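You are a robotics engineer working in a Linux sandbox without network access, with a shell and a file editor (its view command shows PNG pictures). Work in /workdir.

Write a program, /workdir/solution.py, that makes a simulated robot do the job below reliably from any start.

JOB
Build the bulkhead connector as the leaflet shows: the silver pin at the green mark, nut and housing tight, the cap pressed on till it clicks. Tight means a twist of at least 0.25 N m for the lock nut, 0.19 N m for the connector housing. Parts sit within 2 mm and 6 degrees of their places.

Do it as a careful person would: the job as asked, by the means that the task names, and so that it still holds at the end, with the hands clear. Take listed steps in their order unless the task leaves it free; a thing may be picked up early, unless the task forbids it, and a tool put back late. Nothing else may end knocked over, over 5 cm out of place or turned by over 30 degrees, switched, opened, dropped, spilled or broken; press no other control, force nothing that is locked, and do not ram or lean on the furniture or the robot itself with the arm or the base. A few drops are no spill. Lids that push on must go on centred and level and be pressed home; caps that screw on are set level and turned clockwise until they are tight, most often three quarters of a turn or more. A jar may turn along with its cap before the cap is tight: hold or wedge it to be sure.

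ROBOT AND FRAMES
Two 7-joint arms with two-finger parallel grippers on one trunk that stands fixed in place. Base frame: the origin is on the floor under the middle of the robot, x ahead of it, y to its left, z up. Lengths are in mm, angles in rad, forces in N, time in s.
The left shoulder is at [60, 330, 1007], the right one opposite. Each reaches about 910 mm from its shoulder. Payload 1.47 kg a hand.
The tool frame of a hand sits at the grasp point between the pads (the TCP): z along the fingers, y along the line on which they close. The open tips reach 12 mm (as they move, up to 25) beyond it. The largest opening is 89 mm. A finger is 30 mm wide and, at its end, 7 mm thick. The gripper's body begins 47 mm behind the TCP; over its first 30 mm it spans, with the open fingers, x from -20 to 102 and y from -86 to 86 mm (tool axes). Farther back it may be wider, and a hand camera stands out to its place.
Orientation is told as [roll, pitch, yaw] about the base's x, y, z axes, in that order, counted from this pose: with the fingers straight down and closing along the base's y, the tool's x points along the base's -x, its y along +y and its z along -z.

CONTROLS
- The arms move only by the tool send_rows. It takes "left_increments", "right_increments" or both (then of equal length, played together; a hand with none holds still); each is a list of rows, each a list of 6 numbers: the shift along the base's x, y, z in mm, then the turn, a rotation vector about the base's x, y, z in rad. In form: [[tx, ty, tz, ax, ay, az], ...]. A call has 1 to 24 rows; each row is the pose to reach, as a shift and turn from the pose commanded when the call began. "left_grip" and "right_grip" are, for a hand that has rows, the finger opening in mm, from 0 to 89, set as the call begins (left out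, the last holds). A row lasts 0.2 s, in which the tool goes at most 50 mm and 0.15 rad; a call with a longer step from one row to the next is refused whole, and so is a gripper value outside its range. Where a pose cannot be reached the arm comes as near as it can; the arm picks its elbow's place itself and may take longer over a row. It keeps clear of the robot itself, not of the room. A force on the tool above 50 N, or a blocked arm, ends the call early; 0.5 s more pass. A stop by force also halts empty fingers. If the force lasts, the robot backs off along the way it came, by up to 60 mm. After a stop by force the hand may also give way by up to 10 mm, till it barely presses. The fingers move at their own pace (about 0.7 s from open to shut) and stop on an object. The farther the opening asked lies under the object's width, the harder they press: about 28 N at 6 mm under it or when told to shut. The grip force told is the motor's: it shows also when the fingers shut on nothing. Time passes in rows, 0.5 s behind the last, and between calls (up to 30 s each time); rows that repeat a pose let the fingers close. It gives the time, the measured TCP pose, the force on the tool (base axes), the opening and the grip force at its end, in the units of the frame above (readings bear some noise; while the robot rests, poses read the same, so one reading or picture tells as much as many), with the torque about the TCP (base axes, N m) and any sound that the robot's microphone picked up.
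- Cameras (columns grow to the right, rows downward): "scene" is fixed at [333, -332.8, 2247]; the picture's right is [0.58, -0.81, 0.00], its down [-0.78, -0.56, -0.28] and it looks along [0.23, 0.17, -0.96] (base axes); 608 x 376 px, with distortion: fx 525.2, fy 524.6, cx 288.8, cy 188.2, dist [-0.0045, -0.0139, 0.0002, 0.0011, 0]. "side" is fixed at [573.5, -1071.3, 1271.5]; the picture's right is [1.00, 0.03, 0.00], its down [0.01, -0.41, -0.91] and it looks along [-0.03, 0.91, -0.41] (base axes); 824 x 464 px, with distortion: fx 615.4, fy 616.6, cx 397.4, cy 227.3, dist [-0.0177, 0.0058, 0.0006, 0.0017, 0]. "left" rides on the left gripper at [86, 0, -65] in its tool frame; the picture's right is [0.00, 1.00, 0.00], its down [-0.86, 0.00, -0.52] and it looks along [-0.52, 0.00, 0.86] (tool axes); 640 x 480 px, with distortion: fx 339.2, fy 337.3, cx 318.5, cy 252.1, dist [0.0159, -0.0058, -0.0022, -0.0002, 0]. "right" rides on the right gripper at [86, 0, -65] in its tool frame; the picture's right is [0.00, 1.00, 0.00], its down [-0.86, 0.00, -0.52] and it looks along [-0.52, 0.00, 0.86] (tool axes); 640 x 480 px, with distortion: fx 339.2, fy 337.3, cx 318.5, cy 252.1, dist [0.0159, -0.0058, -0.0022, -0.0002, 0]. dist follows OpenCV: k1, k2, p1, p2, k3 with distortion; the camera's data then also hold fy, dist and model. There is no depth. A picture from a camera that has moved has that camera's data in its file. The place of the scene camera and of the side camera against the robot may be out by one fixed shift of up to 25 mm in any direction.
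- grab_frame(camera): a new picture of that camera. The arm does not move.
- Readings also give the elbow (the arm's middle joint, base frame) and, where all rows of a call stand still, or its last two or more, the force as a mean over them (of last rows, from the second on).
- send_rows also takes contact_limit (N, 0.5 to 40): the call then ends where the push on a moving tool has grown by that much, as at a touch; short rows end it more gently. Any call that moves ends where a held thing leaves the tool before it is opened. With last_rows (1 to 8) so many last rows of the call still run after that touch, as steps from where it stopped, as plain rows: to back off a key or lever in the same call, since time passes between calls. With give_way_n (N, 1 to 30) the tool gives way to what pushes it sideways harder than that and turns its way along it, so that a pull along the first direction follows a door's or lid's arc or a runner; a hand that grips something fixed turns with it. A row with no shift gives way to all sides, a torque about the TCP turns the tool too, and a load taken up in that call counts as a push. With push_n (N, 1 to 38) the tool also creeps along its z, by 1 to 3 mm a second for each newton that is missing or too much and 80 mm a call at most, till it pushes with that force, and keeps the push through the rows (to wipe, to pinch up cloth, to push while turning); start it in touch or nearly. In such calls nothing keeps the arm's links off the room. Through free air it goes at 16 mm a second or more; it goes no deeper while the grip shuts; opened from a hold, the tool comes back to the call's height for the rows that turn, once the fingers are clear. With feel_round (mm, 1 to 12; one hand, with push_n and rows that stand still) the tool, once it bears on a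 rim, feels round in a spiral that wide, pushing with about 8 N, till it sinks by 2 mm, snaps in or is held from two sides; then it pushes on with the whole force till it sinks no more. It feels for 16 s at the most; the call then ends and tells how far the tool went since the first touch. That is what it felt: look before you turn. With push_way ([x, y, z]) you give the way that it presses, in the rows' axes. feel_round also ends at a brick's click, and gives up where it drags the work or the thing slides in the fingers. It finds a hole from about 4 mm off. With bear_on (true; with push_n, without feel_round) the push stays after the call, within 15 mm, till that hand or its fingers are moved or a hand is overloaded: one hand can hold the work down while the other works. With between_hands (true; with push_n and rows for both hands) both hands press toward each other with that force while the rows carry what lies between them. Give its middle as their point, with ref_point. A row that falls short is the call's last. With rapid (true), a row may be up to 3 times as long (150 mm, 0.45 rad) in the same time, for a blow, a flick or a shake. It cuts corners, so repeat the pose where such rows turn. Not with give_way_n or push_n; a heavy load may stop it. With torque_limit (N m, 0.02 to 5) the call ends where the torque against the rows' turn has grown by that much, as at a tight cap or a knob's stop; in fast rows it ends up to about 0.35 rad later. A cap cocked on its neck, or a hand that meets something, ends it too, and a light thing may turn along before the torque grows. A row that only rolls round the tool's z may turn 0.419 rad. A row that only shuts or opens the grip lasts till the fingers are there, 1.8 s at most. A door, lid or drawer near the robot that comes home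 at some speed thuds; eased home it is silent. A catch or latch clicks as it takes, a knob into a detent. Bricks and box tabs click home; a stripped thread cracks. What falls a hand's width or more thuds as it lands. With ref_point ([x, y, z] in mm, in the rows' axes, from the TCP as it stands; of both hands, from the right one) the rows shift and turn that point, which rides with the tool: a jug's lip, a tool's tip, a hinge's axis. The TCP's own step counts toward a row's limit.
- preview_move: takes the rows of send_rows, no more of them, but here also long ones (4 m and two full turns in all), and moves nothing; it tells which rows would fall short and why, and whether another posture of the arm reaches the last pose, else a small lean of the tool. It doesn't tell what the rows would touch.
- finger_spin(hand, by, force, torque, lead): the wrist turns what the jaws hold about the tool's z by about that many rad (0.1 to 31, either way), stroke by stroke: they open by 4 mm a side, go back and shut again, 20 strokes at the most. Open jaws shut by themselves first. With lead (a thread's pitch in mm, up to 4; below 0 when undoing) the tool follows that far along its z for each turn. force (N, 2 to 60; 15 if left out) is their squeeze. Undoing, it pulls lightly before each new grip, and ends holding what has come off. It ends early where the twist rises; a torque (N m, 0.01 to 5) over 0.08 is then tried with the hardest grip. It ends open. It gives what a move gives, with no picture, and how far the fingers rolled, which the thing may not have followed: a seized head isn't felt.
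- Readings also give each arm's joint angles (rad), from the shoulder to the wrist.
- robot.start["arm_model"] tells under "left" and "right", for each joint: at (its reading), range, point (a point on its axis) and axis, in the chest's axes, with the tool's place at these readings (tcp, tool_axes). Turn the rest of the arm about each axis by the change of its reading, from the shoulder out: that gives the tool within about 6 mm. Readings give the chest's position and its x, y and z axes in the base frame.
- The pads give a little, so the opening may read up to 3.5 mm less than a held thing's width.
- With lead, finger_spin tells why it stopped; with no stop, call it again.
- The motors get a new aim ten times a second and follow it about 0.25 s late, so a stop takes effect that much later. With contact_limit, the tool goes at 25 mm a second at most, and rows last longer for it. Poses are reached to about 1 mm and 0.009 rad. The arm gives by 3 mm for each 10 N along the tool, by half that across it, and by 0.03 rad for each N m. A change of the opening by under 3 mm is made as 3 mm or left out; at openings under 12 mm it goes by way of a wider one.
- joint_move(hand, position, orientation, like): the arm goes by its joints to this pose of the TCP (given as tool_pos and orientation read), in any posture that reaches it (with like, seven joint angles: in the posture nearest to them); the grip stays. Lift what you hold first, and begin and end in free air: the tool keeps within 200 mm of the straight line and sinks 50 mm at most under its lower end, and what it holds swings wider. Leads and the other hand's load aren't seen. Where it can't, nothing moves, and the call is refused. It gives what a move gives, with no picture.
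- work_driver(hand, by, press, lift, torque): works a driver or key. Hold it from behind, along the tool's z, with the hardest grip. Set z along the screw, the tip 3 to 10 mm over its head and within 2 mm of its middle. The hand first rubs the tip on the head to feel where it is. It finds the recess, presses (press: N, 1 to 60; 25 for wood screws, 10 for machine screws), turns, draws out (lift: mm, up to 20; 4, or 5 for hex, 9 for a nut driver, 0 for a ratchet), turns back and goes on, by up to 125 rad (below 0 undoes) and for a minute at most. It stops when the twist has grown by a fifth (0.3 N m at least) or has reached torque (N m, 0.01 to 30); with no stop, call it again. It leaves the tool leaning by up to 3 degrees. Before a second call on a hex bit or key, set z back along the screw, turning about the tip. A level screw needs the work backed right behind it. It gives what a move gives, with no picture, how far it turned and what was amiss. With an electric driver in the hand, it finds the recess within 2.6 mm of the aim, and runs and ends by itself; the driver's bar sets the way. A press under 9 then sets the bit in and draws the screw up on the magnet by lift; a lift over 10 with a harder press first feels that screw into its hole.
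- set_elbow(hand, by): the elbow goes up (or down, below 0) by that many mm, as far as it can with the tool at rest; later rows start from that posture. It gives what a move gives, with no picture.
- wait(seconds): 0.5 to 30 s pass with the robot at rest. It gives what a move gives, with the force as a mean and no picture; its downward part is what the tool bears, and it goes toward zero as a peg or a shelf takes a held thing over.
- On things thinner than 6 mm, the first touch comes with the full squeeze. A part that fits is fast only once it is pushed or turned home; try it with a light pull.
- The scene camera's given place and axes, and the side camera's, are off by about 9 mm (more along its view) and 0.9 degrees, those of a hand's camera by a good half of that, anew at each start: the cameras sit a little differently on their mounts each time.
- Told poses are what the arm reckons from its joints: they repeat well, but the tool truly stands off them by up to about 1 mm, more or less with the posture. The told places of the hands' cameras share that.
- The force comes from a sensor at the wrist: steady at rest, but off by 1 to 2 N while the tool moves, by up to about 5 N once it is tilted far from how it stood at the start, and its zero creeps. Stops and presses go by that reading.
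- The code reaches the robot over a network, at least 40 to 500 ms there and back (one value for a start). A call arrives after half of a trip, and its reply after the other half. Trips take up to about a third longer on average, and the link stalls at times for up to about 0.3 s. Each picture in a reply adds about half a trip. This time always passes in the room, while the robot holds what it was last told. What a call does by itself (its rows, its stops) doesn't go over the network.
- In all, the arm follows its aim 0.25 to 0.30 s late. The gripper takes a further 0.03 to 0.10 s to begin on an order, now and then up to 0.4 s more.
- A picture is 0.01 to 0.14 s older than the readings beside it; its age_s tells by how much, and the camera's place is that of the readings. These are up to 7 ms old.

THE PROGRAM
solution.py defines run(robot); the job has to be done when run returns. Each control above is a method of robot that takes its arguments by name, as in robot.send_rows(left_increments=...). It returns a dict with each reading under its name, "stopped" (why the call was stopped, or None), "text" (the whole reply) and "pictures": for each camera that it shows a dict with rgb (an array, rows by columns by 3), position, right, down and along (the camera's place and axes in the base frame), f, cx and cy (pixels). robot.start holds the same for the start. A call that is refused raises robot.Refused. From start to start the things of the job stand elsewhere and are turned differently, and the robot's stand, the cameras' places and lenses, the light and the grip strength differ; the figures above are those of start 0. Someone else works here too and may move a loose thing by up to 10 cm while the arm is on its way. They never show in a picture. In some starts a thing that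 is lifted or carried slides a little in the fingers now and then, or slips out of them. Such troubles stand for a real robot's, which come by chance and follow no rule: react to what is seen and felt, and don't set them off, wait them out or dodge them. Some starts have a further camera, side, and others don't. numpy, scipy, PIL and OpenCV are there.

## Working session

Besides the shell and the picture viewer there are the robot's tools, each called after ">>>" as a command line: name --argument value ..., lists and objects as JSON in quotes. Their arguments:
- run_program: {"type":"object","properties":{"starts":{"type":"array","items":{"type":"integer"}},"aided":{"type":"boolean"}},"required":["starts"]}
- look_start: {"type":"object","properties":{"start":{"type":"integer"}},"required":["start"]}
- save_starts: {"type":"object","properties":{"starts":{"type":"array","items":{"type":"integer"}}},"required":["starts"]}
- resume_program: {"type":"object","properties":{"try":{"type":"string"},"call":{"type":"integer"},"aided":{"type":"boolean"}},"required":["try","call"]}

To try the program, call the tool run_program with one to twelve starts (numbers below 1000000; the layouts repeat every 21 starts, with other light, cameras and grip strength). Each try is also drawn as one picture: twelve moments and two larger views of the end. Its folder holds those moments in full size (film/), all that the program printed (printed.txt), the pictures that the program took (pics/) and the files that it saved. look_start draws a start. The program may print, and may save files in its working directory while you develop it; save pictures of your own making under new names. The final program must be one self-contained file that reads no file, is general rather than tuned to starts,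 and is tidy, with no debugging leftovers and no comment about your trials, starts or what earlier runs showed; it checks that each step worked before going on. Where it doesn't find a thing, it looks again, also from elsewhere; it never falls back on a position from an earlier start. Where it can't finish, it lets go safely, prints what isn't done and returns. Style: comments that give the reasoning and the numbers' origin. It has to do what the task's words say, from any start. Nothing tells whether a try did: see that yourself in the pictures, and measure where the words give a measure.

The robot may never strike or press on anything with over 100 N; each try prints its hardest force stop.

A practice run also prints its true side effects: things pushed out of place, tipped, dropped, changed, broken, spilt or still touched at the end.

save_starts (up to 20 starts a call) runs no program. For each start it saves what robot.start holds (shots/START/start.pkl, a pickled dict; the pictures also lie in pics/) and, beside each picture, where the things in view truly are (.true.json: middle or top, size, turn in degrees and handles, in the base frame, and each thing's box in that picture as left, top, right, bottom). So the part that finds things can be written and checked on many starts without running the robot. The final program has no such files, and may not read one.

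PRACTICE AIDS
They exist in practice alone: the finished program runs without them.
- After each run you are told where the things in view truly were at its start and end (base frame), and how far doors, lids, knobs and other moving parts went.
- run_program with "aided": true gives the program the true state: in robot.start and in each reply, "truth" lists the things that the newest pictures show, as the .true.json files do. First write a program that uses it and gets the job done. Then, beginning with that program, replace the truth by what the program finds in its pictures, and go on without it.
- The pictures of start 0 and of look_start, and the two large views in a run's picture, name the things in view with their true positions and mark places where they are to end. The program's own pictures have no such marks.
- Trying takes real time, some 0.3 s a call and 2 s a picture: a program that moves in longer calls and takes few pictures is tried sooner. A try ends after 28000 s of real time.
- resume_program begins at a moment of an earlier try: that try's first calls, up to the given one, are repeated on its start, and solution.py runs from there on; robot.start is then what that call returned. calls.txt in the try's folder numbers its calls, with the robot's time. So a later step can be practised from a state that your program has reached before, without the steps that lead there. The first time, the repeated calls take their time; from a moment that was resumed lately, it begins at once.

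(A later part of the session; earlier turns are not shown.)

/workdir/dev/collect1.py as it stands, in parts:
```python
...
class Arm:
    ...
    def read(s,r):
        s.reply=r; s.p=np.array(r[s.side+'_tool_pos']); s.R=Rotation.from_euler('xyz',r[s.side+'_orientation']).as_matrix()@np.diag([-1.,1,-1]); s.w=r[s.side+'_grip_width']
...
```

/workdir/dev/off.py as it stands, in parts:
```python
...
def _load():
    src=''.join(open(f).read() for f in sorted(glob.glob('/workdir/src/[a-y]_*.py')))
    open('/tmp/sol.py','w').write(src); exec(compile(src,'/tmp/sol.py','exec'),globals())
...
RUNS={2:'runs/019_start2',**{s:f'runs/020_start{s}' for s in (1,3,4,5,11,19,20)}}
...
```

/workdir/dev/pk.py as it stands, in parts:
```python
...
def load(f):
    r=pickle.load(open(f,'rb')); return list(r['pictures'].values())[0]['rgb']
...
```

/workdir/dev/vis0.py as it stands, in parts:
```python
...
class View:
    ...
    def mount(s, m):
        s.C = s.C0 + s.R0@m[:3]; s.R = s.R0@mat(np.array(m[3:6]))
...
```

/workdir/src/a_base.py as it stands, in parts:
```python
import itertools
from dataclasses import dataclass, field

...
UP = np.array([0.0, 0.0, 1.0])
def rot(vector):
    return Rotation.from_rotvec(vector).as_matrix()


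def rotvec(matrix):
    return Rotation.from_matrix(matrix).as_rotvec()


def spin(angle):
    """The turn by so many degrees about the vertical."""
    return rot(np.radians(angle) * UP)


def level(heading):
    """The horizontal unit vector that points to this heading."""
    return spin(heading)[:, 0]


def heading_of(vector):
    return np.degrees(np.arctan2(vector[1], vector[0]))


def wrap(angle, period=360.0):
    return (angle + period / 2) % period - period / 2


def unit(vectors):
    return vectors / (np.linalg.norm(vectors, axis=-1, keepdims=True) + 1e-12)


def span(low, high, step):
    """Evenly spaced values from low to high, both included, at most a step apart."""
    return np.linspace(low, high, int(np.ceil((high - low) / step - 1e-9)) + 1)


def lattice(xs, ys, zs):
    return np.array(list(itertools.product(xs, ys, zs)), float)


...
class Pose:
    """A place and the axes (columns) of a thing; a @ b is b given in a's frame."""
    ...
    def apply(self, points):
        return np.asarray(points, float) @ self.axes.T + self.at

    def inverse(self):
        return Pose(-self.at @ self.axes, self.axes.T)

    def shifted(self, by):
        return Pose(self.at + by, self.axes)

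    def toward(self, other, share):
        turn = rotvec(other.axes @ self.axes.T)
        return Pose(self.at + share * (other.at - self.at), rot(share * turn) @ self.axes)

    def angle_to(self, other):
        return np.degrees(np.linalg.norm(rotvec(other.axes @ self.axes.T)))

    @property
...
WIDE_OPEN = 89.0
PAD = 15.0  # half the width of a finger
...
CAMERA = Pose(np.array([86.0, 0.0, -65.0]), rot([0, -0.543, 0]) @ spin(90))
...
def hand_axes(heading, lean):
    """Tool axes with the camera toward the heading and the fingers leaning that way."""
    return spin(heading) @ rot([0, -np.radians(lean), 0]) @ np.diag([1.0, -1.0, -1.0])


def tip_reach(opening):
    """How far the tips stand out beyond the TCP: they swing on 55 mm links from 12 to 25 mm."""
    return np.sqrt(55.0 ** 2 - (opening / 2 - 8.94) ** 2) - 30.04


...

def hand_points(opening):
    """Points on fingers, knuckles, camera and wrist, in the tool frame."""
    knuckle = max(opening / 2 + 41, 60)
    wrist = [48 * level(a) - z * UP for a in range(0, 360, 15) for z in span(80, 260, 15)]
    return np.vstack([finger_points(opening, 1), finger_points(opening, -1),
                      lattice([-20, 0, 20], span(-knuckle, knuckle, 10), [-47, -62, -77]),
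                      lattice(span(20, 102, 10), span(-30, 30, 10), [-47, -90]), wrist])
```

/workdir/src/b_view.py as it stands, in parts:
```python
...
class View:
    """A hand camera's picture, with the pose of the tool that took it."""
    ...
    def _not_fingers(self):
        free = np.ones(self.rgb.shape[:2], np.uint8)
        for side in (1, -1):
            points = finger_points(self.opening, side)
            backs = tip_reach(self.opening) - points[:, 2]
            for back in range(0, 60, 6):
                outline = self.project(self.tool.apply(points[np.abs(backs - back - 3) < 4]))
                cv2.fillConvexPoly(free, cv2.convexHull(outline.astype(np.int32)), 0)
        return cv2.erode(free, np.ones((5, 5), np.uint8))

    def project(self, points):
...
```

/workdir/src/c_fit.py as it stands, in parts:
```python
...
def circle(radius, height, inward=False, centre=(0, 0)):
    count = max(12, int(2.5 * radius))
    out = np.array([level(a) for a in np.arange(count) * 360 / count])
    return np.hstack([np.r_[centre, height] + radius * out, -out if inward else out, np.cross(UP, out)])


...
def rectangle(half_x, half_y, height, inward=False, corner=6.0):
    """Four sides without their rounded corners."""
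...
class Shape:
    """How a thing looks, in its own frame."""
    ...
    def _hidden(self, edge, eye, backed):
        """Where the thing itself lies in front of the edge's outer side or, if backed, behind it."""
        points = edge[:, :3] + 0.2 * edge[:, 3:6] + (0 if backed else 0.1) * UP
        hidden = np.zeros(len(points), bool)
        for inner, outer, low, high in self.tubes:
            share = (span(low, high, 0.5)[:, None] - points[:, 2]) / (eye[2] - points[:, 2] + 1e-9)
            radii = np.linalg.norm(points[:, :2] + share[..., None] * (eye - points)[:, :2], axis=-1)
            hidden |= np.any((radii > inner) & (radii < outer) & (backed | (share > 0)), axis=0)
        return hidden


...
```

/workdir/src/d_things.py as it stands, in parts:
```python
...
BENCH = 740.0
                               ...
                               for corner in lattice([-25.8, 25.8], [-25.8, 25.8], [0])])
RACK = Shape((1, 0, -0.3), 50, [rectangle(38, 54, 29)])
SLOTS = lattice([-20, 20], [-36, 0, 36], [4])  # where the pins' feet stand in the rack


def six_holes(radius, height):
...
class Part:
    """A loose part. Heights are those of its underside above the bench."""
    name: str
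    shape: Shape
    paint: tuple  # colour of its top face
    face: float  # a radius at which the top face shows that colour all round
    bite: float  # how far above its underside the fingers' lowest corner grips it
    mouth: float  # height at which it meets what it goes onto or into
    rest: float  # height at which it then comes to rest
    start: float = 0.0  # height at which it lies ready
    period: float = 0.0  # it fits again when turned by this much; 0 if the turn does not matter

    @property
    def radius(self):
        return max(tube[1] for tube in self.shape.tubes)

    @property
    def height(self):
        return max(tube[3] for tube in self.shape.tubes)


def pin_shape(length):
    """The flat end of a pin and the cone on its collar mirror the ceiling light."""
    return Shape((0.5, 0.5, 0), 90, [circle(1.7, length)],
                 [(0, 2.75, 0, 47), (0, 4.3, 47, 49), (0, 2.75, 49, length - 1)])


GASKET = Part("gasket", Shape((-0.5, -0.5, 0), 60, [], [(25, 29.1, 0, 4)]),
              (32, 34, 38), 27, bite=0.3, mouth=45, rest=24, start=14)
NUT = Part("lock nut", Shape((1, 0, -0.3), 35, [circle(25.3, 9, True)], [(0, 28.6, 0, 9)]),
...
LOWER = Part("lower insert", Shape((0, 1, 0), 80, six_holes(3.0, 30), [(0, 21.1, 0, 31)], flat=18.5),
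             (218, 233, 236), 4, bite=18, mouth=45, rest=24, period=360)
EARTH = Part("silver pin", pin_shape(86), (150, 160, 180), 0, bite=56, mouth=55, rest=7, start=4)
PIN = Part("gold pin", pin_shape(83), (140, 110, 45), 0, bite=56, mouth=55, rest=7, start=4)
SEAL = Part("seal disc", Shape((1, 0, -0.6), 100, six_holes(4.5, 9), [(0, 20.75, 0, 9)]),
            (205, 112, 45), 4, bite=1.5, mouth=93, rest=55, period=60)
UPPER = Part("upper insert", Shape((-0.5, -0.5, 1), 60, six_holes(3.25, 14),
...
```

```bash
cd /workdir && cat runs/017_start0/solution.py | sed -n '/^def run/,$p' && cat runs/017_start0/printed.txt | cut -c1-220 | tail -32;  cat runs/018_start0/printed.txt | cut -c1-260 | tail -14
```

```text
def run(robot):
    L = Arm(robot,'left'); R=Arm(robot,'right'); L.last=R.last=robot.wait(seconds=.5)
    L.go([560,330,950],frame(0,0))
    R.cam_at([805,-127,770],150,15,75); R.pic('hside','housing')
    c=np.array([805,-127,740.]); p,Rg=grasp_pose(c,56,15,18,755,6)
    R.go(p+[0,0,130],Rg,grip=78); R.go(p+[0,0,60]); R.pic('h0'); slow(R,p); R.grip(45); R.show('grip'); R.pic('h1','housing')
    off=R.R.T@(c-R.p)
    R.go(R.p+[0,0,110],step=25); R.pic('h2','housing')
    slow(R,np.array([665,0.6,840])-Rg@off,Rg); R.show('over'); R.pic('h3','housing')
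    R.shift([0,0,-70],24,contact_limit=4); R.show('down'); R.pic('h4','housing','upper')
    R.grip(75); R.pic('h5','housing')
    R.go(R.p+[0,0,70]); 
    for k in range(9):
        slow(R,[665,0.4,795+tip(56)],frame(110,0)); R.grip(45); R.show('grip')
        for i in range(3):
            R.rows([[0,0,-0.0318*j,0,0,-0.1*j] for j in range(1,11)],torque_limit=0.15); R.show('t%d'%i)
            if R.last['stopped']: break
        R.pic(None,'housing')
        if R.last['stopped']: break
        R.grip(70); R.go(R.p,frame(20,0))
    for i in range(14):
        R.rows([[0,0,0,0,0,-0.02]]*5); R.show('u%d'%i)
        if i%3==2 or R.last['stopped']: R.pic(None,'housing')
        if R.M[2]>0.4: break
NOTE t705.2 p [665.0, 0.7, 816.1] o [0.0, 0.004, -2.791] F [-0.8, 0.2, 0.9] M [-0.04, -0.12, 0.0] w 70.1 gf 0.1 stop  ['stops so far: 1, the hardest at 68 N']
NOTE t709.0 p [665.0, -0.5, 816.2] o [0.004, 0.002, -1.229] F [-0.5, -0.1, 0.7] M [-0.01, -0.06, 0.01] w 70.1 gf 0.0 stop  ['stops so far: 1, the hardest at 68 N']
NOTE t710.3 p [665.5, 0.5, 816.8] o [-0.005, -0.002, -1.22] F [-0.6, 0.0, 0.7] M [-0.02, -0.09, 0.0] w 70.1 gf 0.1 stop  ['stops so far: 1, the hardest at 68 N']
grip t711.3 p [665.1, 0.5, 816.8] o [-0.007, -0.001, -1.22] F [-2.1, -0.6, 1.5] M [-0.04, -0.08, 0.01] w 55.7 gf 27.1 stop  ['stops so far: 1, the hardest at 68 N']
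t0 t713.9 p [665.4, 0.3, 816.5] o [-0.005, -0.002, -2.218] F [-0.5, 0.3, 0.6] M [-0.02, -0.11, 0.03] w 55.7 gf 26.9 stop  ['stops so far: 1, the hardest at 68 N']
t1 t716.7 p [665.0, 0.4, 815.8] o [-0.005, -0.002, 3.065] F [-0.5, -0.5, 0.6] M [0.02, -0.11, 0.01] w 55.7 gf 27.0 stop  ['stops so far: 1, the hardest at 68 N']
t2 t719.3 p [664.8, 0.3, 815.5] o [-0.005, 0.0, 2.065] F [0.6, -2.2, 0.4] M [0.02, -0.13, 0.05] w 55.7 gf 27.7 stop  ['stops so far: 1, the hardest at 68 N']
   TRUTH connector housing [665.0, 0.0, 809.0] [56.0, 56.0, 60.0] yaw -4.0 tilt 0 [779.0, 839.0] {}
NOTE t723.3 p [665.2, 0.5, 815.5] o [0.004, 0.0, -2.787] F [-0.6, -0.1, 0.6] M [0.0, -0.09, 0.01] w 70.1 gf 0.0 stop  ['stops so far: 1, the hardest at 68 N']
NOTE t727.2 p [665.0, 1.0, 816.8] o [-0.002, -0.005, -1.231] F [-0.5, 0.3, 0.6] M [-0.06, -0.07, 0.01] w 70.1 gf 0.0 stop  ['stops so far: 1, the hardest at 68 N']
NOTE t728.4 p [665.1, 0.9, 816.8] o [-0.004, 0.002, -1.222] F [-0.9, 0.3, 0.5] M [-0.05, -0.14, 0.01] w 70.1 gf 0.0 stop  ['stops so far: 1, the hardest at 68 N']
grip t729.4 p [665.0, 0.9, 817.1] o [-0.002, 0.002, -1.222] F [-1.3, -0.3, 1.1] M [-0.02, -0.11, 0.01] w 56.0 gf 28.0 stop  ['stops so far: 1, the hardest at 68 N']
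t0 t731.5 p [665.1, 0.7, 816.9] o [-0.002, 0.002, -1.796] F [-1.2, 0.3, 0.9] M [-0.03, -0.11, -0.17] w 56.0 gf 28.0 stop stopped in row 8 (right hand): the torque grew by the amount asked; the commanded pose is  ['stops 
   TRUTH connector housing [665.0, 0.0, 808.0] [56.0, 56.0, 60.0] yaw -37.0 tilt 0 [778.0, 838.0] {}
u0 t733.2 p [665.0, 0.7, 816.9] o [-0.002, 0.002, -1.806] F [-1.0, -0.1, 0.8] M [0.0, -0.14, 0.07] w 56.0 gf 28.1 stop  ['stops so far: 1, the hardest at 68 N']
u1 t734.9 p [665.1, 0.7, 816.9] o [-0.002, 0.002, -1.824] F [-0.6, 0.0, 0.8] M [-0.03, -0.1, 0.1] w 56.0 gf 27.9 stop  ['stops so far: 1, the hardest at 68 N']
u2 t736.5 p [665.1, 0.7, 816.9] o [-0.001, 0.002, -1.845] F [-0.5, -0.2, 0.5] M [-0.01, -0.1, 0.21] w 56.0 gf 28.4 stop  ['stops so far: 1, the hardest at 68 N']
   TRUTH connector housing [665.0, 0.0, 808.0] [56.0, 56.0, 60.0] yaw -40.0 tilt 0 [778.0, 838.0] {}
u3 t738.3 p [665.1, 0.7, 816.9] o [-0.002, 0.002, -1.864] F [-0.5, -0.1, 0.6] M [-0.04, -0.1, 0.25] w 56.0 gf 27.9 stop  ['stops so far: 1, the hardest at 68 N']
u4 t739.9 p [665.1, 0.7, 816.8] o [-0.002, 0.002, -1.884] F [-0.3, -0.1, 0.6] M [-0.04, -0.07, 0.24] w 56.0 gf 27.9 stop  ['stops so far: 1, the hardest at 68 N']
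u5 t741.5 p [665.1, 0.7, 816.8] o [-0.002, 0.002, -1.901] F [-0.3, 0.0, 0.7] M [-0.05, -0.07, 0.27] w 56.0 gf 28.0 stop  ['stops so far: 1, the hardest at 68 N']
   TRUTH connector housing [665.0, 0.0, 808.0] [56.0, 56.0, 60.0] yaw -43.0 tilt 0 [778.0, 838.0] {}
u6 t743.3 p [665.1, 0.7, 816.8] o [-0.002, 0.002, -1.92] F [-0.3, -0.2, 0.7] M [-0.01, -0.07, 0.27] w 56.0 gf 28.0 stop  ['stops so far: 1, the hardest at 68 N']
u7 t745.0 p [665.1, 0.7, 816.8] o [-0.002, 0.002, -1.939] F [-0.4, 0.1, 0.8] M [-0.06, -0.07, 0.3] w 56.0 gf 27.9 stop  ['stops so far: 1, the hardest at 68 N']
u8 t746.6 p [665.1, 0.7, 816.8] o [-0.002, 0.002, -1.957] F [-0.6, -0.1, 1.0] M [0.0, -0.1, 0.3] w 56.0 gf 28.2 stop  ['stops so far: 1, the hardest at 68 N']
   TRUTH connector housing [665.0, 0.0, 808.0] [56.0, 56.0, 60.0] yaw -46.0 tilt 0 [778.0, 838.0] {}
u9 t748.4 p [665.1, 0.7, 816.8] o [-0.002, 0.002, -1.976] F [-0.6, -0.1, 0.8] M [-0.01, -0.09, 0.32] w 56.0 gf 27.7 stop  ['stops so far: 1, the hardest at 68 N']
u10 t750.0 p [665.1, 0.7, 816.8] o [-0.002, 0.002, -2.0] F [-0.5, 0.1, 0.8] M [-0.04, -0.09, 0.36] w 56.0 gf 28.3 stop  ['stops so far: 1, the hardest at 68 N']
u11 t751.6 p [665.1, 0.7, 816.8] o [-0.002, 0.002, -2.016] F [-0.6, 0.1, 0.7] M [-0.04, -0.1, 0.34] w 56.0 gf 27.9 stop  ['stops so far: 1, the hardest at 68 N']
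   TRUTH connector housing [665.0, 0.0, 808.0] [56.0, 56.0, 60.0] yaw -50.0 tilt 0 [778.0, 838.0] {}
u12 t753.4 p [665.1, 0.7, 816.8] o [-0.002, 0.002, -2.041] F [-0.7, 0.0, 0.7] M [-0.03, -0.12, 0.36] w 56.0 gf 27.6 stop  ['stops so far: 1, the hardest at 68 N']
u13 t755.0 p [665.1, 0.7, 816.8] o [-0.002, 0.002, -2.056] F [-0.5, 0.0, 0.9] M [-0.04, -0.08, 0.33] w 56.0 gf 28.0 stop  ['stops so far: 1, the hardest at 68 N']
p7 t823.1 p [665.3, 0.9, 867.7] o [0.002, 0.002, -2.792] F [-2.2, -0.4, 11.5] M [-0.13, 0.0, 0.01] w 0.0 gf 22.5 stop  []
   TRUTH dust cap [665.0, 1.0, 836.0] [55.0, 55.0, 15.0] yaw 60.0 tilt 0 [828.0, 844.0] {}
p8 t824.5 p [665.4, 0.9, 867.7] o [0.002, 0.002, -2.792] F [-3.0, -0.8, 12.7] M [-0.14, -0.01, 0.01] w 0.0 gf 21.8 stop  []
p9 t825.7 p [665.2, 0.5, 866.7] o [0.002, 0.0, -2.792] F [-3.9, -1.6, 13.1] M [-0.1, 0.04, 0.01] w 0.0 gf 22.3 stop  ['heard: snap']
   TRUTH dust cap [665.0, 0.0, 835.0] [55.0, 55.0, 15.0] yaw 60.0 tilt 0 [828.0, 843.0] {}
p10 t827.1 p [665.3, 0.5, 866.7] o [0.002, -0.002, -2.792] F [-5.8, -2.8, 14.4] M [-0.13, 0.07, 0.02] w 0.0 gf 21.7 stop  []
p11 t828.4 p [665.3, 0.6, 866.7] o [0.002, -0.002, -2.791] F [-6.6, -3.3, 15.8] M [-0.14, 0.1, 0.02] w 0.0 gf 21.7 stop  []
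   TRUTH dust cap [665.0, 0.0, 835.0] [55.0, 55.0, 15.0] yaw 60.0 tilt 0 [827.0, 843.0] {}
p12 t829.7 p [665.4, 0.6, 866.6] o [0.002, -0.002, -2.791] F [-7.3, -3.6, 17.0] M [-0.15, 0.1, 0.04] w 0.0 gf 21.7 stop  []
p13 t831.0 p [665.4, 0.6, 866.6] o [0.002, -0.002, -2.791] F [-7.8, -4.2, 18.2] M [-0.13, 0.14, 0.05] w 0.0 gf 21.5 stop  []
   TRUTH dust cap [665.0, 0.0, 835.0] [55.0, 55.0, 15.0] yaw 60.0 tilt 0 [827.0, 843.0] {}
   TRUTH coding ring [666.0, 0.0, 819.0] [55.0, 55.0, 10.0] yaw -20.0 tilt 0 [814.0, 824.0] {}
   TRUTH connector housing [665.0, 0.0, 808.0] [56.0, 56.0, 60.0] yaw -52.0 tilt 0 [778.0, 838.0] {}
   TRUTH dust cap [665.0, 0.0, 835.0] [55.0, 55.0, 15.0] yaw 60.0 tilt 0 [828.0, 843.0] {}
```

```bash
cd /workdir && cat > /tmp/edit.py <<'E'
def sub(f,a,b):
    s=open('/workdir/src/'+f).read(); assert s.count(a)==1,(f,a,s.count(a)); open('/workdir/src/'+f,'w').write(s.replace(a,b))
sub('a_base.py','''    return rot(np.radians(angle) * UP)
''','''    cos, sin = np.cos(np.radians(angle)), np.sin(np.radians(angle))
    return np.array([[cos, -sin, 0], [sin, cos, 0], [0, 0, 1]])
''')
sub('a_base.py','''        turn = rotvec(other.axes @ self.axes.T)
        return Pose(self.at + share * (other.at - self.at), rot(share * turn) @ self.axes)

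    def angle_to(self, other):
        return np.degrees(np.linalg.norm(rotvec(other.axes @ self.axes.T)))
''','''        """Part of the way to another pose; the yaw never passes 180, where the wrist has its stop."""
        mine, theirs = spin(-self.yaw) @ self.axes, spin(-other.yaw) @ other.axes
        axes = spin(self.yaw + share * (other.yaw - self.yaw)) @ rot(share * rotvec(theirs @ mine.T)) @ mine
        return Pose(self.at + share * (other.at - self.at), axes)

    def distance_to(self, other):
        return np.linalg.norm(other.at - self.at)

    def angle_to(self, other):
        return np.degrees(np.linalg.norm(rotvec(other.axes @ self.axes.T)))
''')
sub('a_base.py','''    return spin(heading) @ rot([0, -np.radians(lean), 0]) @ np.diag([1.0, -1.0, -1.0])
''','''    cos, sin = np.cos(np.radians(lean)), np.sin(np.radians(lean))
    return spin(heading) @ np.array([[cos, 0, sin], [0, -1, 0], [sin, 0, -cos]])
''')
sub('a_base.py','import itertools\n','import copy\nimport functools\nimport itertools\n')
sub('a_base.py','def hand_points(opening):','@functools.lru_cache(maxsize=None)\ndef hand_points(opening):')
sub('b_view.py','''                outline = self.project(self.tool.apply(points[np.abs(backs - back - 3) < 4]))
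                cv2.fillConvexPoly(free, cv2.convexHull(outline.astype(np.int32)), 0)
        return cv2.erode(free, np.ones((5, 5), np.uint8))
''','''                self._blank(free, self.tool.apply(points[np.abs(backs - back - 3) < 4]))
        return cv2.erode(free, np.ones((3, 3), np.uint8))

    def _blank(self, free, points):
        cv2.fillConvexPoly(free, cv2.convexHull(np.round(self.project(points)).astype(np.int32)), 0)

    def without(self, *clouds):
        """The same picture, leaving out what these clouds of points hide."""
        view = copy.copy(self)
        view.free = self.free.copy()
        for points in clouds:
            self._blank(view.free, points)
        return view
''')
sub('c_fit.py','''        points = edge[:, :3] + 0.2 * edge[:, 3:6] + (0 if backed else 0.1) * UP
''','''        points = edge[:, :3] + 0.2 * edge[:, 3:6] + (0 if backed else 1.1) * UP  # marks may be sunk
''')
sub('d_things.py','''RACK = Shape((1, 0, -0.3), 50, [rectangle(38, 54, 29)])
SLOTS = lattice([-20, 20], [-36, 0, 36], [4])  # where the pins' feet stand in the rack
''','''SLOTS = lattice([-20, 20], [-36, 0, 36], [4])  # where the pins' feet stand in the rack
RACK = Shape((1, 0, -0.3), 50, [rectangle(38, 54, 29)] + [circle(3.7, 29, True, slot[:2]) for slot in SLOTS])
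''')
sub('d_things.py','''    period: float = 0.0  # it fits again when turned by this much; 0 if the turn does not matter
''','''    period: float = 0.0  # it fits again when turned by this much; 0 if the turn does not matter
    floor: float = 0.0  # the fingers must stay above this height while they set it in
    pinch: float = 0.0  # thickness of its wall or shaft, if it is held by that
    squeeze: float = 7.0  # how far under its width the fingers are told to shut; 6 gives full force
''')
sub('d_things.py','''        return max(tube[3] for tube in self.shape.tubes)
''','''        return max(tube[3] for tube in self.shape.tubes)

    @property
    def width(self):
        return self.pinch or 2 * self.radius

    def cloud(self):
        """Points all over its outside."""
        return np.vstack([circle(outer, z)[::3, :3] for _, outer, low, high in self.shape.tubes
                          for z in span(low, high, 15)])
''')
sub('d_things.py','bite=0.3, mouth=45, rest=24, start=14)','bite=0.3, mouth=45, rest=24, start=14, floor=45.5, pinch=4)')
sub('d_things.py','bite=18, mouth=45, rest=24, period=360)','bite=18, mouth=45, rest=24, period=360, floor=46)')
sub('d_things.py','''EARTH = Part("silver pin", pin_shape(86), (150, 160, 180), 0, bite=56, mouth=55, rest=7, start=4)
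PIN = Part("gold pin", pin_shape(83), (140, 110, 45), 0, bite=56, mouth=55, rest=7, start=4)
''','''EARTH = Part("silver pin", pin_shape(86), (150, 160, 180), 0, bite=55, mouth=55, rest=7, floor=95, pinch=5.5)
PIN = Part("gold pin", pin_shape(83), (115, 92, 38), 0, bite=55, mouth=55, rest=7, floor=95, pinch=5.5)
''')
sub('d_things.py','mouth=93, rest=55, period=60)','mouth=93, rest=55, period=60, squeeze=4)')
E
python /tmp/edit.py
cat > src/f_arm.py <<'E'


# ---------------------------------------------------------------------------------------------
# One arm
# ---------------------------------------------------------------------------------------------

class Stuck(Exception):
    """The job cannot go on."""


# Lengths taken from the robot's arm model: shoulder to elbow, elbow to wrist, the wrist's
# sideways offset and from there to the TCP; the forearm's own axis is 12.75 degrees steeper.
UPPER_ARM, FOREARM, WRIST_OFFSET, HAND_LENGTH, FOREARM_BEND = 351.2, 297.7, 76.0, 246.0, 12.75
ROLL = 120.0  # the wrist rolls 150 degrees either way from pointing the camera outward
EASY_POSTURE = [0, -0.4, 0, 2.45, 0, 0.75, 0]  # elbow up, wrist in the middle of its ranges
READ_AXES = np.diag([-1.0, 1.0, -1.0])  # the tool's axes at the orientation reading 0, 0, 0


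class Arm:
    def __init__(self, robot, side):
        self.robot, self.side = robot, side
        self.sign = 1 if side == "left" else -1
        self.shoulder = np.array([60.0, 330.0 * self.sign, 1007.0])
        self.parking = Pose(np.array([480.0, 400.0 * self.sign, 1000.0]), hand_axes(0, 20))
        self.mount = CAMERA
        self.held = None  # (part, its pose in the tool frame)
        self._note(robot.start)

    def _note(self, reply):
        self.reply = reply
        axes = Rotation.from_euler("xyz", reply[self.side + "_orientation"]).as_matrix() @ READ_AXES
        self.tool = Pose(np.array(reply[self.side + "_tool_pos"], float), axes)
        self.opening = reply[self.side + "_grip_width"]
        self.force = np.array(reply[self.side + "_ft_force"])
        self.twist = reply[self.side + "_moment"][2]  # positive while it resists a clockwise turn
        self.joints = reply[self.side + "_joint angles"]

    def outward(self, place):
        return heading_of(place - self.shoulder)

    def spare(self, tool):
        """The reach that is left at a pose in mm, or less than 0 if the pose is not to be used."""
        along = tool.axes[:, 2]
        offset = tool.at - HAND_LENGTH * along - self.shoulder
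        wrist = offset - WRIST_OFFSET * unit(offset - (offset @ along) * along)
        reach = np.linalg.norm(wrist)
        if not 250 < reach < UPPER_ARM + FOREARM or tool.at[1] * self.sign < -200:
            return -1.0
        # If the hand comes in line with the forearm, the wrist flips over and loses its reach.
        bend = np.arccos((FOREARM ** 2 + reach ** 2 - UPPER_ARM ** 2) / (2 * FOREARM * reach))
        slope = np.arcsin(wrist[2] / reach) - bend - np.radians(FOREARM_BEND)
        forearm = np.cos(slope) * level(heading_of(wrist)) + np.sin(slope) * UP
        if forearm @ along > np.cos(np.radians(22)) or along[2] > forearm[2]:
            return -1.0
        if abs(wrap(tool.yaw - self.outward(tool.at))) > ROLL + 1 or abs(tool.yaw) > 165:
            return -1.0
        return UPPER_ARM + FOREARM - reach

    def outlook(self, place, distance, turn=0.0, lean=31.0):
        """A pose in reach from which the camera aims at a place, as near the lean as may be."""
        for change in sorted(range(-24, 25, 3), key=abs):
            axes = hand_axes(self.outward(place) + turn, lean + change)
            tool = Pose(place - axes @ self.mount.apply(distance * UP), axes)
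            if self.spare(tool) > 20:
                return tool
        return None

    def look(self):
        picture = self.robot.grab_frame(camera=self.side)["pictures"][self.side]
        return View(picture, self.tool, self.opening, self.mount)

    def follow(self, poses, opening=None, **options):
        """Go through these poses, one a row. True unless a limit stopped the arm."""
        if opening is not None:
            options[self.side + "_grip"] = float(np.clip(opening, 0, WIDE_OPEN))
        start = self.tool
        for first in range(0, len(poses), 22):
            batch = poses[first:first + 22]
            options[self.side + "_increments"] = [
                np.r_[pose.at - start.at, rotvec(pose.axes @ start.axes.T)].tolist() for pose in batch]
            self._note(self.robot.send_rows(**options))
            if self.reply["stopped"]:
                return False
            start = batch[-1]
        return True

    def glide(self, *goals, opening=None):
        """Straight moves through free air that ease in and out, so that no corner is cut."""
        poses, start = [], self.tool
        for goal in goals:
            turn = abs(goal.yaw - start.yaw) + abs(goal.tilt - start.tilt) + start.angle_to(goal)
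            # The middle row is 1.6 times the mean, and must stay under 50 mm and 0.15 rad.
            rows = int(max(start.distance_to(goal) / 28, turn / 9, 1.5 * np.cbrt(start.distance_to(goal)))) + 1
            poses += [start.toward(goal, (1 - np.cos(np.pi * row / rows)) / 2) for row in range(1, rows + 1)]
            start = goal
        return self.follow(poses + [start], opening) and self.tool.distance_to(start) < 6

    def feel(self, goal, limit, step=1.5):
        """Creep to a pose. True if it got there, False if it touched something first."""
        rows = int(max(self.tool.distance_to(goal) / step, self.tool.angle_to(goal) / 3)) + 1
        return self.follow([self.tool.toward(goal, row / rows) for row in range(1, rows + 1)],
                           contact_limit=limit)

    def grip(self, opening):
        self.follow([self.tool], opening)

    def unwind(self):
        """Go to the parking place by the joints, which also takes the wrist away from its stops."""
        orientation = Rotation.from_matrix(self.parking.axes @ READ_AXES).as_euler("xyz")
        self._note(self.robot.joint_move(hand=self.side, position=self.parking.at.tolist(),
                                         orientation=orientation.tolist(), like=EASY_POSTURE))
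E
cat > src/g_plan.py <<'E'


# ---------------------------------------------------------------------------------------------
# Keeping clear of things, and choosing how to take them
# ---------------------------------------------------------------------------------------------

@dataclass
class Block:
    """Something in the way: an upright box with rounded corners that stands on the bench."""
    pose: Pose
    half: tuple
    radius: float
    top: float

    def beside(self, points):
        local = np.abs(self.pose.inverse().apply(points)[:, :2]) - self.half
        return np.linalg.norm(np.maximum(local, 0), axis=1) - self.radius

    def distance(self, points):
        return np.hypot(np.maximum(self.beside(points), 0), np.maximum(points[:, 2] - self.top, 0)).min()


def clearance(points, blocks):
    return min((block.distance(points) for block in blocks), default=np.inf)


def lift_needed(points, blocks, margin):
    """How far these points must rise to pass over everything by the margin."""
    tops = np.full(len(points), BENCH)
    for block in blocks:
        near = block.beside(points) < margin
        tops[near] = np.maximum(tops[near], block.top)
    return np.max(tops + margin - points[:, 2])


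@dataclass
class Grasp:
    """A way to hold a part, and the turn about the vertical that it gets on the way."""
    arm: Arm
    part: Part
    heading: float
    lean: float
    turn: float = 0.0
    gap: float = 7.0  # between each open finger and the part

    @property
    def opening(self):
        return round(self.part.width + 2 * self.gap)

    def tool(self, place, turn=0.0):
        """The tool's pose when it holds the part with its underside at this place."""
        part, heading = self.part, self.heading + turn
        # Leaning fingers reach lowest with one corner. That goes just behind the part's axis, so
        # that the pads still cover about two thirds of the height that upright ones would.
        behind = min(0.35 * (part.height - part.bite) / np.tan(np.radians(self.lean) + 1e-6), 13)
        corner = place + part.bite * UP - behind * level(heading)
        if part is GASKET:  # it would fold if squeezed across, so it is pinched by its wall
            corner = corner + part.face * level(heading + 90 * self.arm.sign)
        axes = hand_axes(heading, self.lean)
        return Pose(corner - axes @ [-PAD, 0, tip_reach(part.width)], axes)

    def on_key_flat(self, pose):
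        """A pad that lands on or beside the key flat would turn the insert in the fingers."""
        return self.part is LOWER and abs(wrap(self.heading - pose.yaw, 180)) < 33


def strain(arm, tool):
    """What it costs to work at a pose: little with reach to spare and the wrist near its middle."""
    spare = min(arm.spare(tool), arm.spare(tool.shifted(70 * UP)))
    if spare < 10:
        return np.inf
    return (wrap(tool.yaw - arm.outward(tool.at)) / 70) ** 2 + (max(45 - spare, 0) / 15) ** 2


def choose_grasp(arms, part, source, target, blocks, period=None):
    """The easiest clear way to carry a part from its pose to the target pose, or None."""
    period = part.period if period is None else period
    options = []
    for arm, lean, off in itertools.product(arms, (6, 12, 19, 25, 31, 38, 45), range(-120, 121, 10)):
        grasp = Grasp(arm, part, arm.outward(source.at) + off, lean)
        cost = strain(arm, grasp.tool(source.at)) + ((lean - 19) / 11) ** 2
        if cost == np.inf or grasp.on_key_flat(source):
            continue
        for aside in (0, 40, -40):
            turn = arm.outward(target.at) + aside - grasp.heading
            if period:
                turn += wrap(target.yaw - source.yaw - turn, period)
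            options.append((cost + strain(arm, grasp.tool(target.at, turn)), replace(grasp, turn=turn)))
    best, least = None, np.inf
    for cost, grasp in sorted(options, key=lambda option: option[0]):
        if cost >= least:
            break
        for gap in (4.5,) if part is GASKET else (7.0, 4.0):
            grasp = replace(grasp, gap=gap)
            hand = hand_points(grasp.opening)
            room = min(clearance(grasp.tool(source.at).apply(hand), blocks(source)),
                       clearance(grasp.tool(target.at, grasp.turn).apply(hand), blocks(target)))
            total = cost + (max(9 - room, 0) / 3) ** 2 + (7 - gap) / 3
            if room > 1.5 and total < least:
                best, least = grasp, total
    return best
E
sed -i 's/from dataclasses import dataclass, field/from dataclasses import dataclass, field, replace/' src/a_base.py
python - <<'E'
import sys; sys.path.insert(0,'/workdir/dev')
from off import *
class R: start=pickle.load(open('/workdir/shots/0/start.pkl','rb'))
print(R.start.keys())
A={h:Arm(R,h) for h in ('left','right')}
# compare wrist model with J6 of collected poses
for s in (3,5,19):
  for f in sorted(glob.glob(RUNS[s]+'/*.pkl')):
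    v=view(f); a=A[v.side]; tool=v.tool; along=tool.axes[:,2]
    offset = tool.at - HAND_LENGTH * along - a.shoulder
    wrist = offset - WRIST_OFFSET * unit(offset - (offset @ along) * along); reach=np.linalg.norm(wrist)
    b1 = np.arccos((FOREARM ** 2 + reach ** 2 - UPPER_ARM ** 2) / (2 * FOREARM * reach)); b2=np.arccos((UPPER_ARM ** 2 + reach ** 2 - FOREARM ** 2) / (2 * UPPER_ARM * reach))
    o=[]
    for b in (b1,b2):
        slope = np.arcsin(wrist[2] / reach) - b - np.radians(FOREARM_BEND); fo=np.cos(slope) * level(heading_of(wrist)) + np.sin(slope) * UP
        o.append(np.degrees(np.arccos(fo@along)))
    if s==3 or 'survey' in f: print(s,f.split('/')[-1][:-4].ljust(24),np.round(o),'J6 %.0f'%np.degrees(v.r['state'][v.side+'_joint angles'][5]),'spare %.0f'%a.spare(tool),np.array(v.r['state'][v.side+'_joint angles']))
E
```

```text
dict_keys(['stopped', 'text', 'time', 'left_tool_pos', 'left_orientation', 'left_ft_force', 'left_moment', 'left_grip_width', 'left_grip_force', 'left_joint angles', 'left_elbow', 'right_tool_pos', 'right_orientation', 'right_ft_force', 'right_moment', 'right_grip_width', 'right_grip_force', 'right_joint angles', 'right_elbow', 'chest position', 'chest axes', 'pictures', 'arm_model'])
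3 cal_left0                [ 7. 16.] J6 16 spare -1 [ 0.42  0.41  0.08  1.94 -0.11  0.28  0.09]
3 cal_left1                [52. 56.] J6 54 spare 71 [ 0.89  0.78 -0.37  1.34 -0.13  0.94  1.34]
3 cal_left2                [52. 56.] J6 57 spare 59 [ 0.47  0.76  0.04  1.26 -0.04  0.99  0.02]
3 cal_left3                [51. 56.] J6 53 spare 73 [ 0.07  0.79  0.42  1.36  0.09  0.93 -1.32]
3 cal_left4                [32. 20.] J6 -22 spare -1 [ 0.23  0.54  0.43  2.15  0.67 -0.39 -0.71]
3 cal_right0               [ 7. 16.] J6 16 spare -1 [ 0.42  0.41  0.08  1.94 -0.1   0.28  0.08]
3 cal_right1               [51. 56.] J6 53 spare 73 [-0.03  0.83  0.58  1.36 -0.07  0.93 -1.23]
3 cal_right2               [53. 57.] J6 57 spare 57 [ 0.39  0.78  0.17  1.24 -0.14  1.    0.07]
3 cal_right3               [52. 57.] J6 55 spare 70 [ 0.8   0.76 -0.23  1.33 -0.25  0.96  1.41]
3 cal_right4               [32. 20.] J6 -25 spare -1 [ 0.94  0.61 -0.67  2.1  -0.87 -0.44  1.  ]
3 near_coding_ring         [28. 34.] J6 38 spare 80 [-0.17  0.84  0.51  1.38 -0.58  0.66  0.32]
3 near_connector_housing   [40. 43.] J6 48 spare 32 [ 0.69  1.04 -0.55  1.01  0.59  0.84 -0.25]
3 near_dust_cap            [10. 20.] J6 23 spare -1 [-0.52  0.45  0.49  2.   -0.49  0.39  0.35]
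3 near_earth_pin           [15. 25.] J6 28 spare -1 [-0.37  0.41  0.63  1.97 -0.49  0.49  0.34]
3 near_flange_gasket       [ 8. 19.] J6 23 spare -1 [ 0.84  0.45 -0.59  2.03  0.56  0.39 -0.4 ]
3 near_lock_nut            [ 5. 11.] J6 12 spare -1 [ 1.11  0.1  -0.92  2.5   0.29  0.21 -0.22]
3 near_lower_insert        [13. 22.] J6 29 spare -1 [ 0.7   0.59 -0.7   1.88  0.73  0.5  -0.5 ]
3 near_seal_disc           [ 3. 15.] J6 18 spare -1 [ 1.21  0.33 -0.66  2.21  0.54  0.32 -0.39]
3 near_upper_insert        [17. 25.] J6 31 spare -1 [ 0.9   0.66 -0.64  1.74  0.68  0.54 -0.44]
3 survey_left0             [15. 27.] J6 27 spare -1 [ 0.02 -0.08 -0.06  2.18  0.03  0.47 -0.06]
3 survey_left1             [27. 35.] J6 36 spare 187 [ 0.23  0.1   0.23  1.95 -0.46  0.62  0.75]
3 survey_right0            [16. 27.] J6 27 spare -1 [ 0.02 -0.06 -0.15  2.16  0.13  0.48 -0.23]
3 survey_right1            [23. 32.] J6 32 spare 206 [ 0.2   0.03  0.16  2.04 -0.38  0.56  0.62]
5 survey_left0             [14. 26.] J6 26 spare -1 [ 0.02 -0.08 -0.05  2.19  0.04  0.46 -0.06]
5 survey_left1             [27. 35.] J6 35 spare 189 [ 0.22  0.1   0.23  1.95 -0.46  0.61  0.76]
5 survey_right0            [15. 27.] J6 27 spare -1 [ 0.01 -0.07 -0.14  2.17  0.14  0.46 -0.24]
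5 survey_right1            [22. 31.] J6 32 spare 209 [ 0.18  0.03  0.17  2.05 -0.38  0.55  0.63]
19 survey_left0             [15. 26.] J6 27 spare -1 [ 0.03 -0.08 -0.06  2.19  0.03  0.46 -0.06]
19 survey_left1             [27. 35.] J6 36 spare 188 [ 0.23  0.1   0.22  1.95 -0.46  0.62  0.75]
19 survey_right0            [16. 27.] J6 27 spare -1 [ 0.05 -0.06 -0.19  2.16  0.14  0.48 -0.24]
19 survey_right1            [23. 32.] J6 32 spare 208 [ 0.22  0.03  0.13  2.04 -0.36  0.56  0.61]
```

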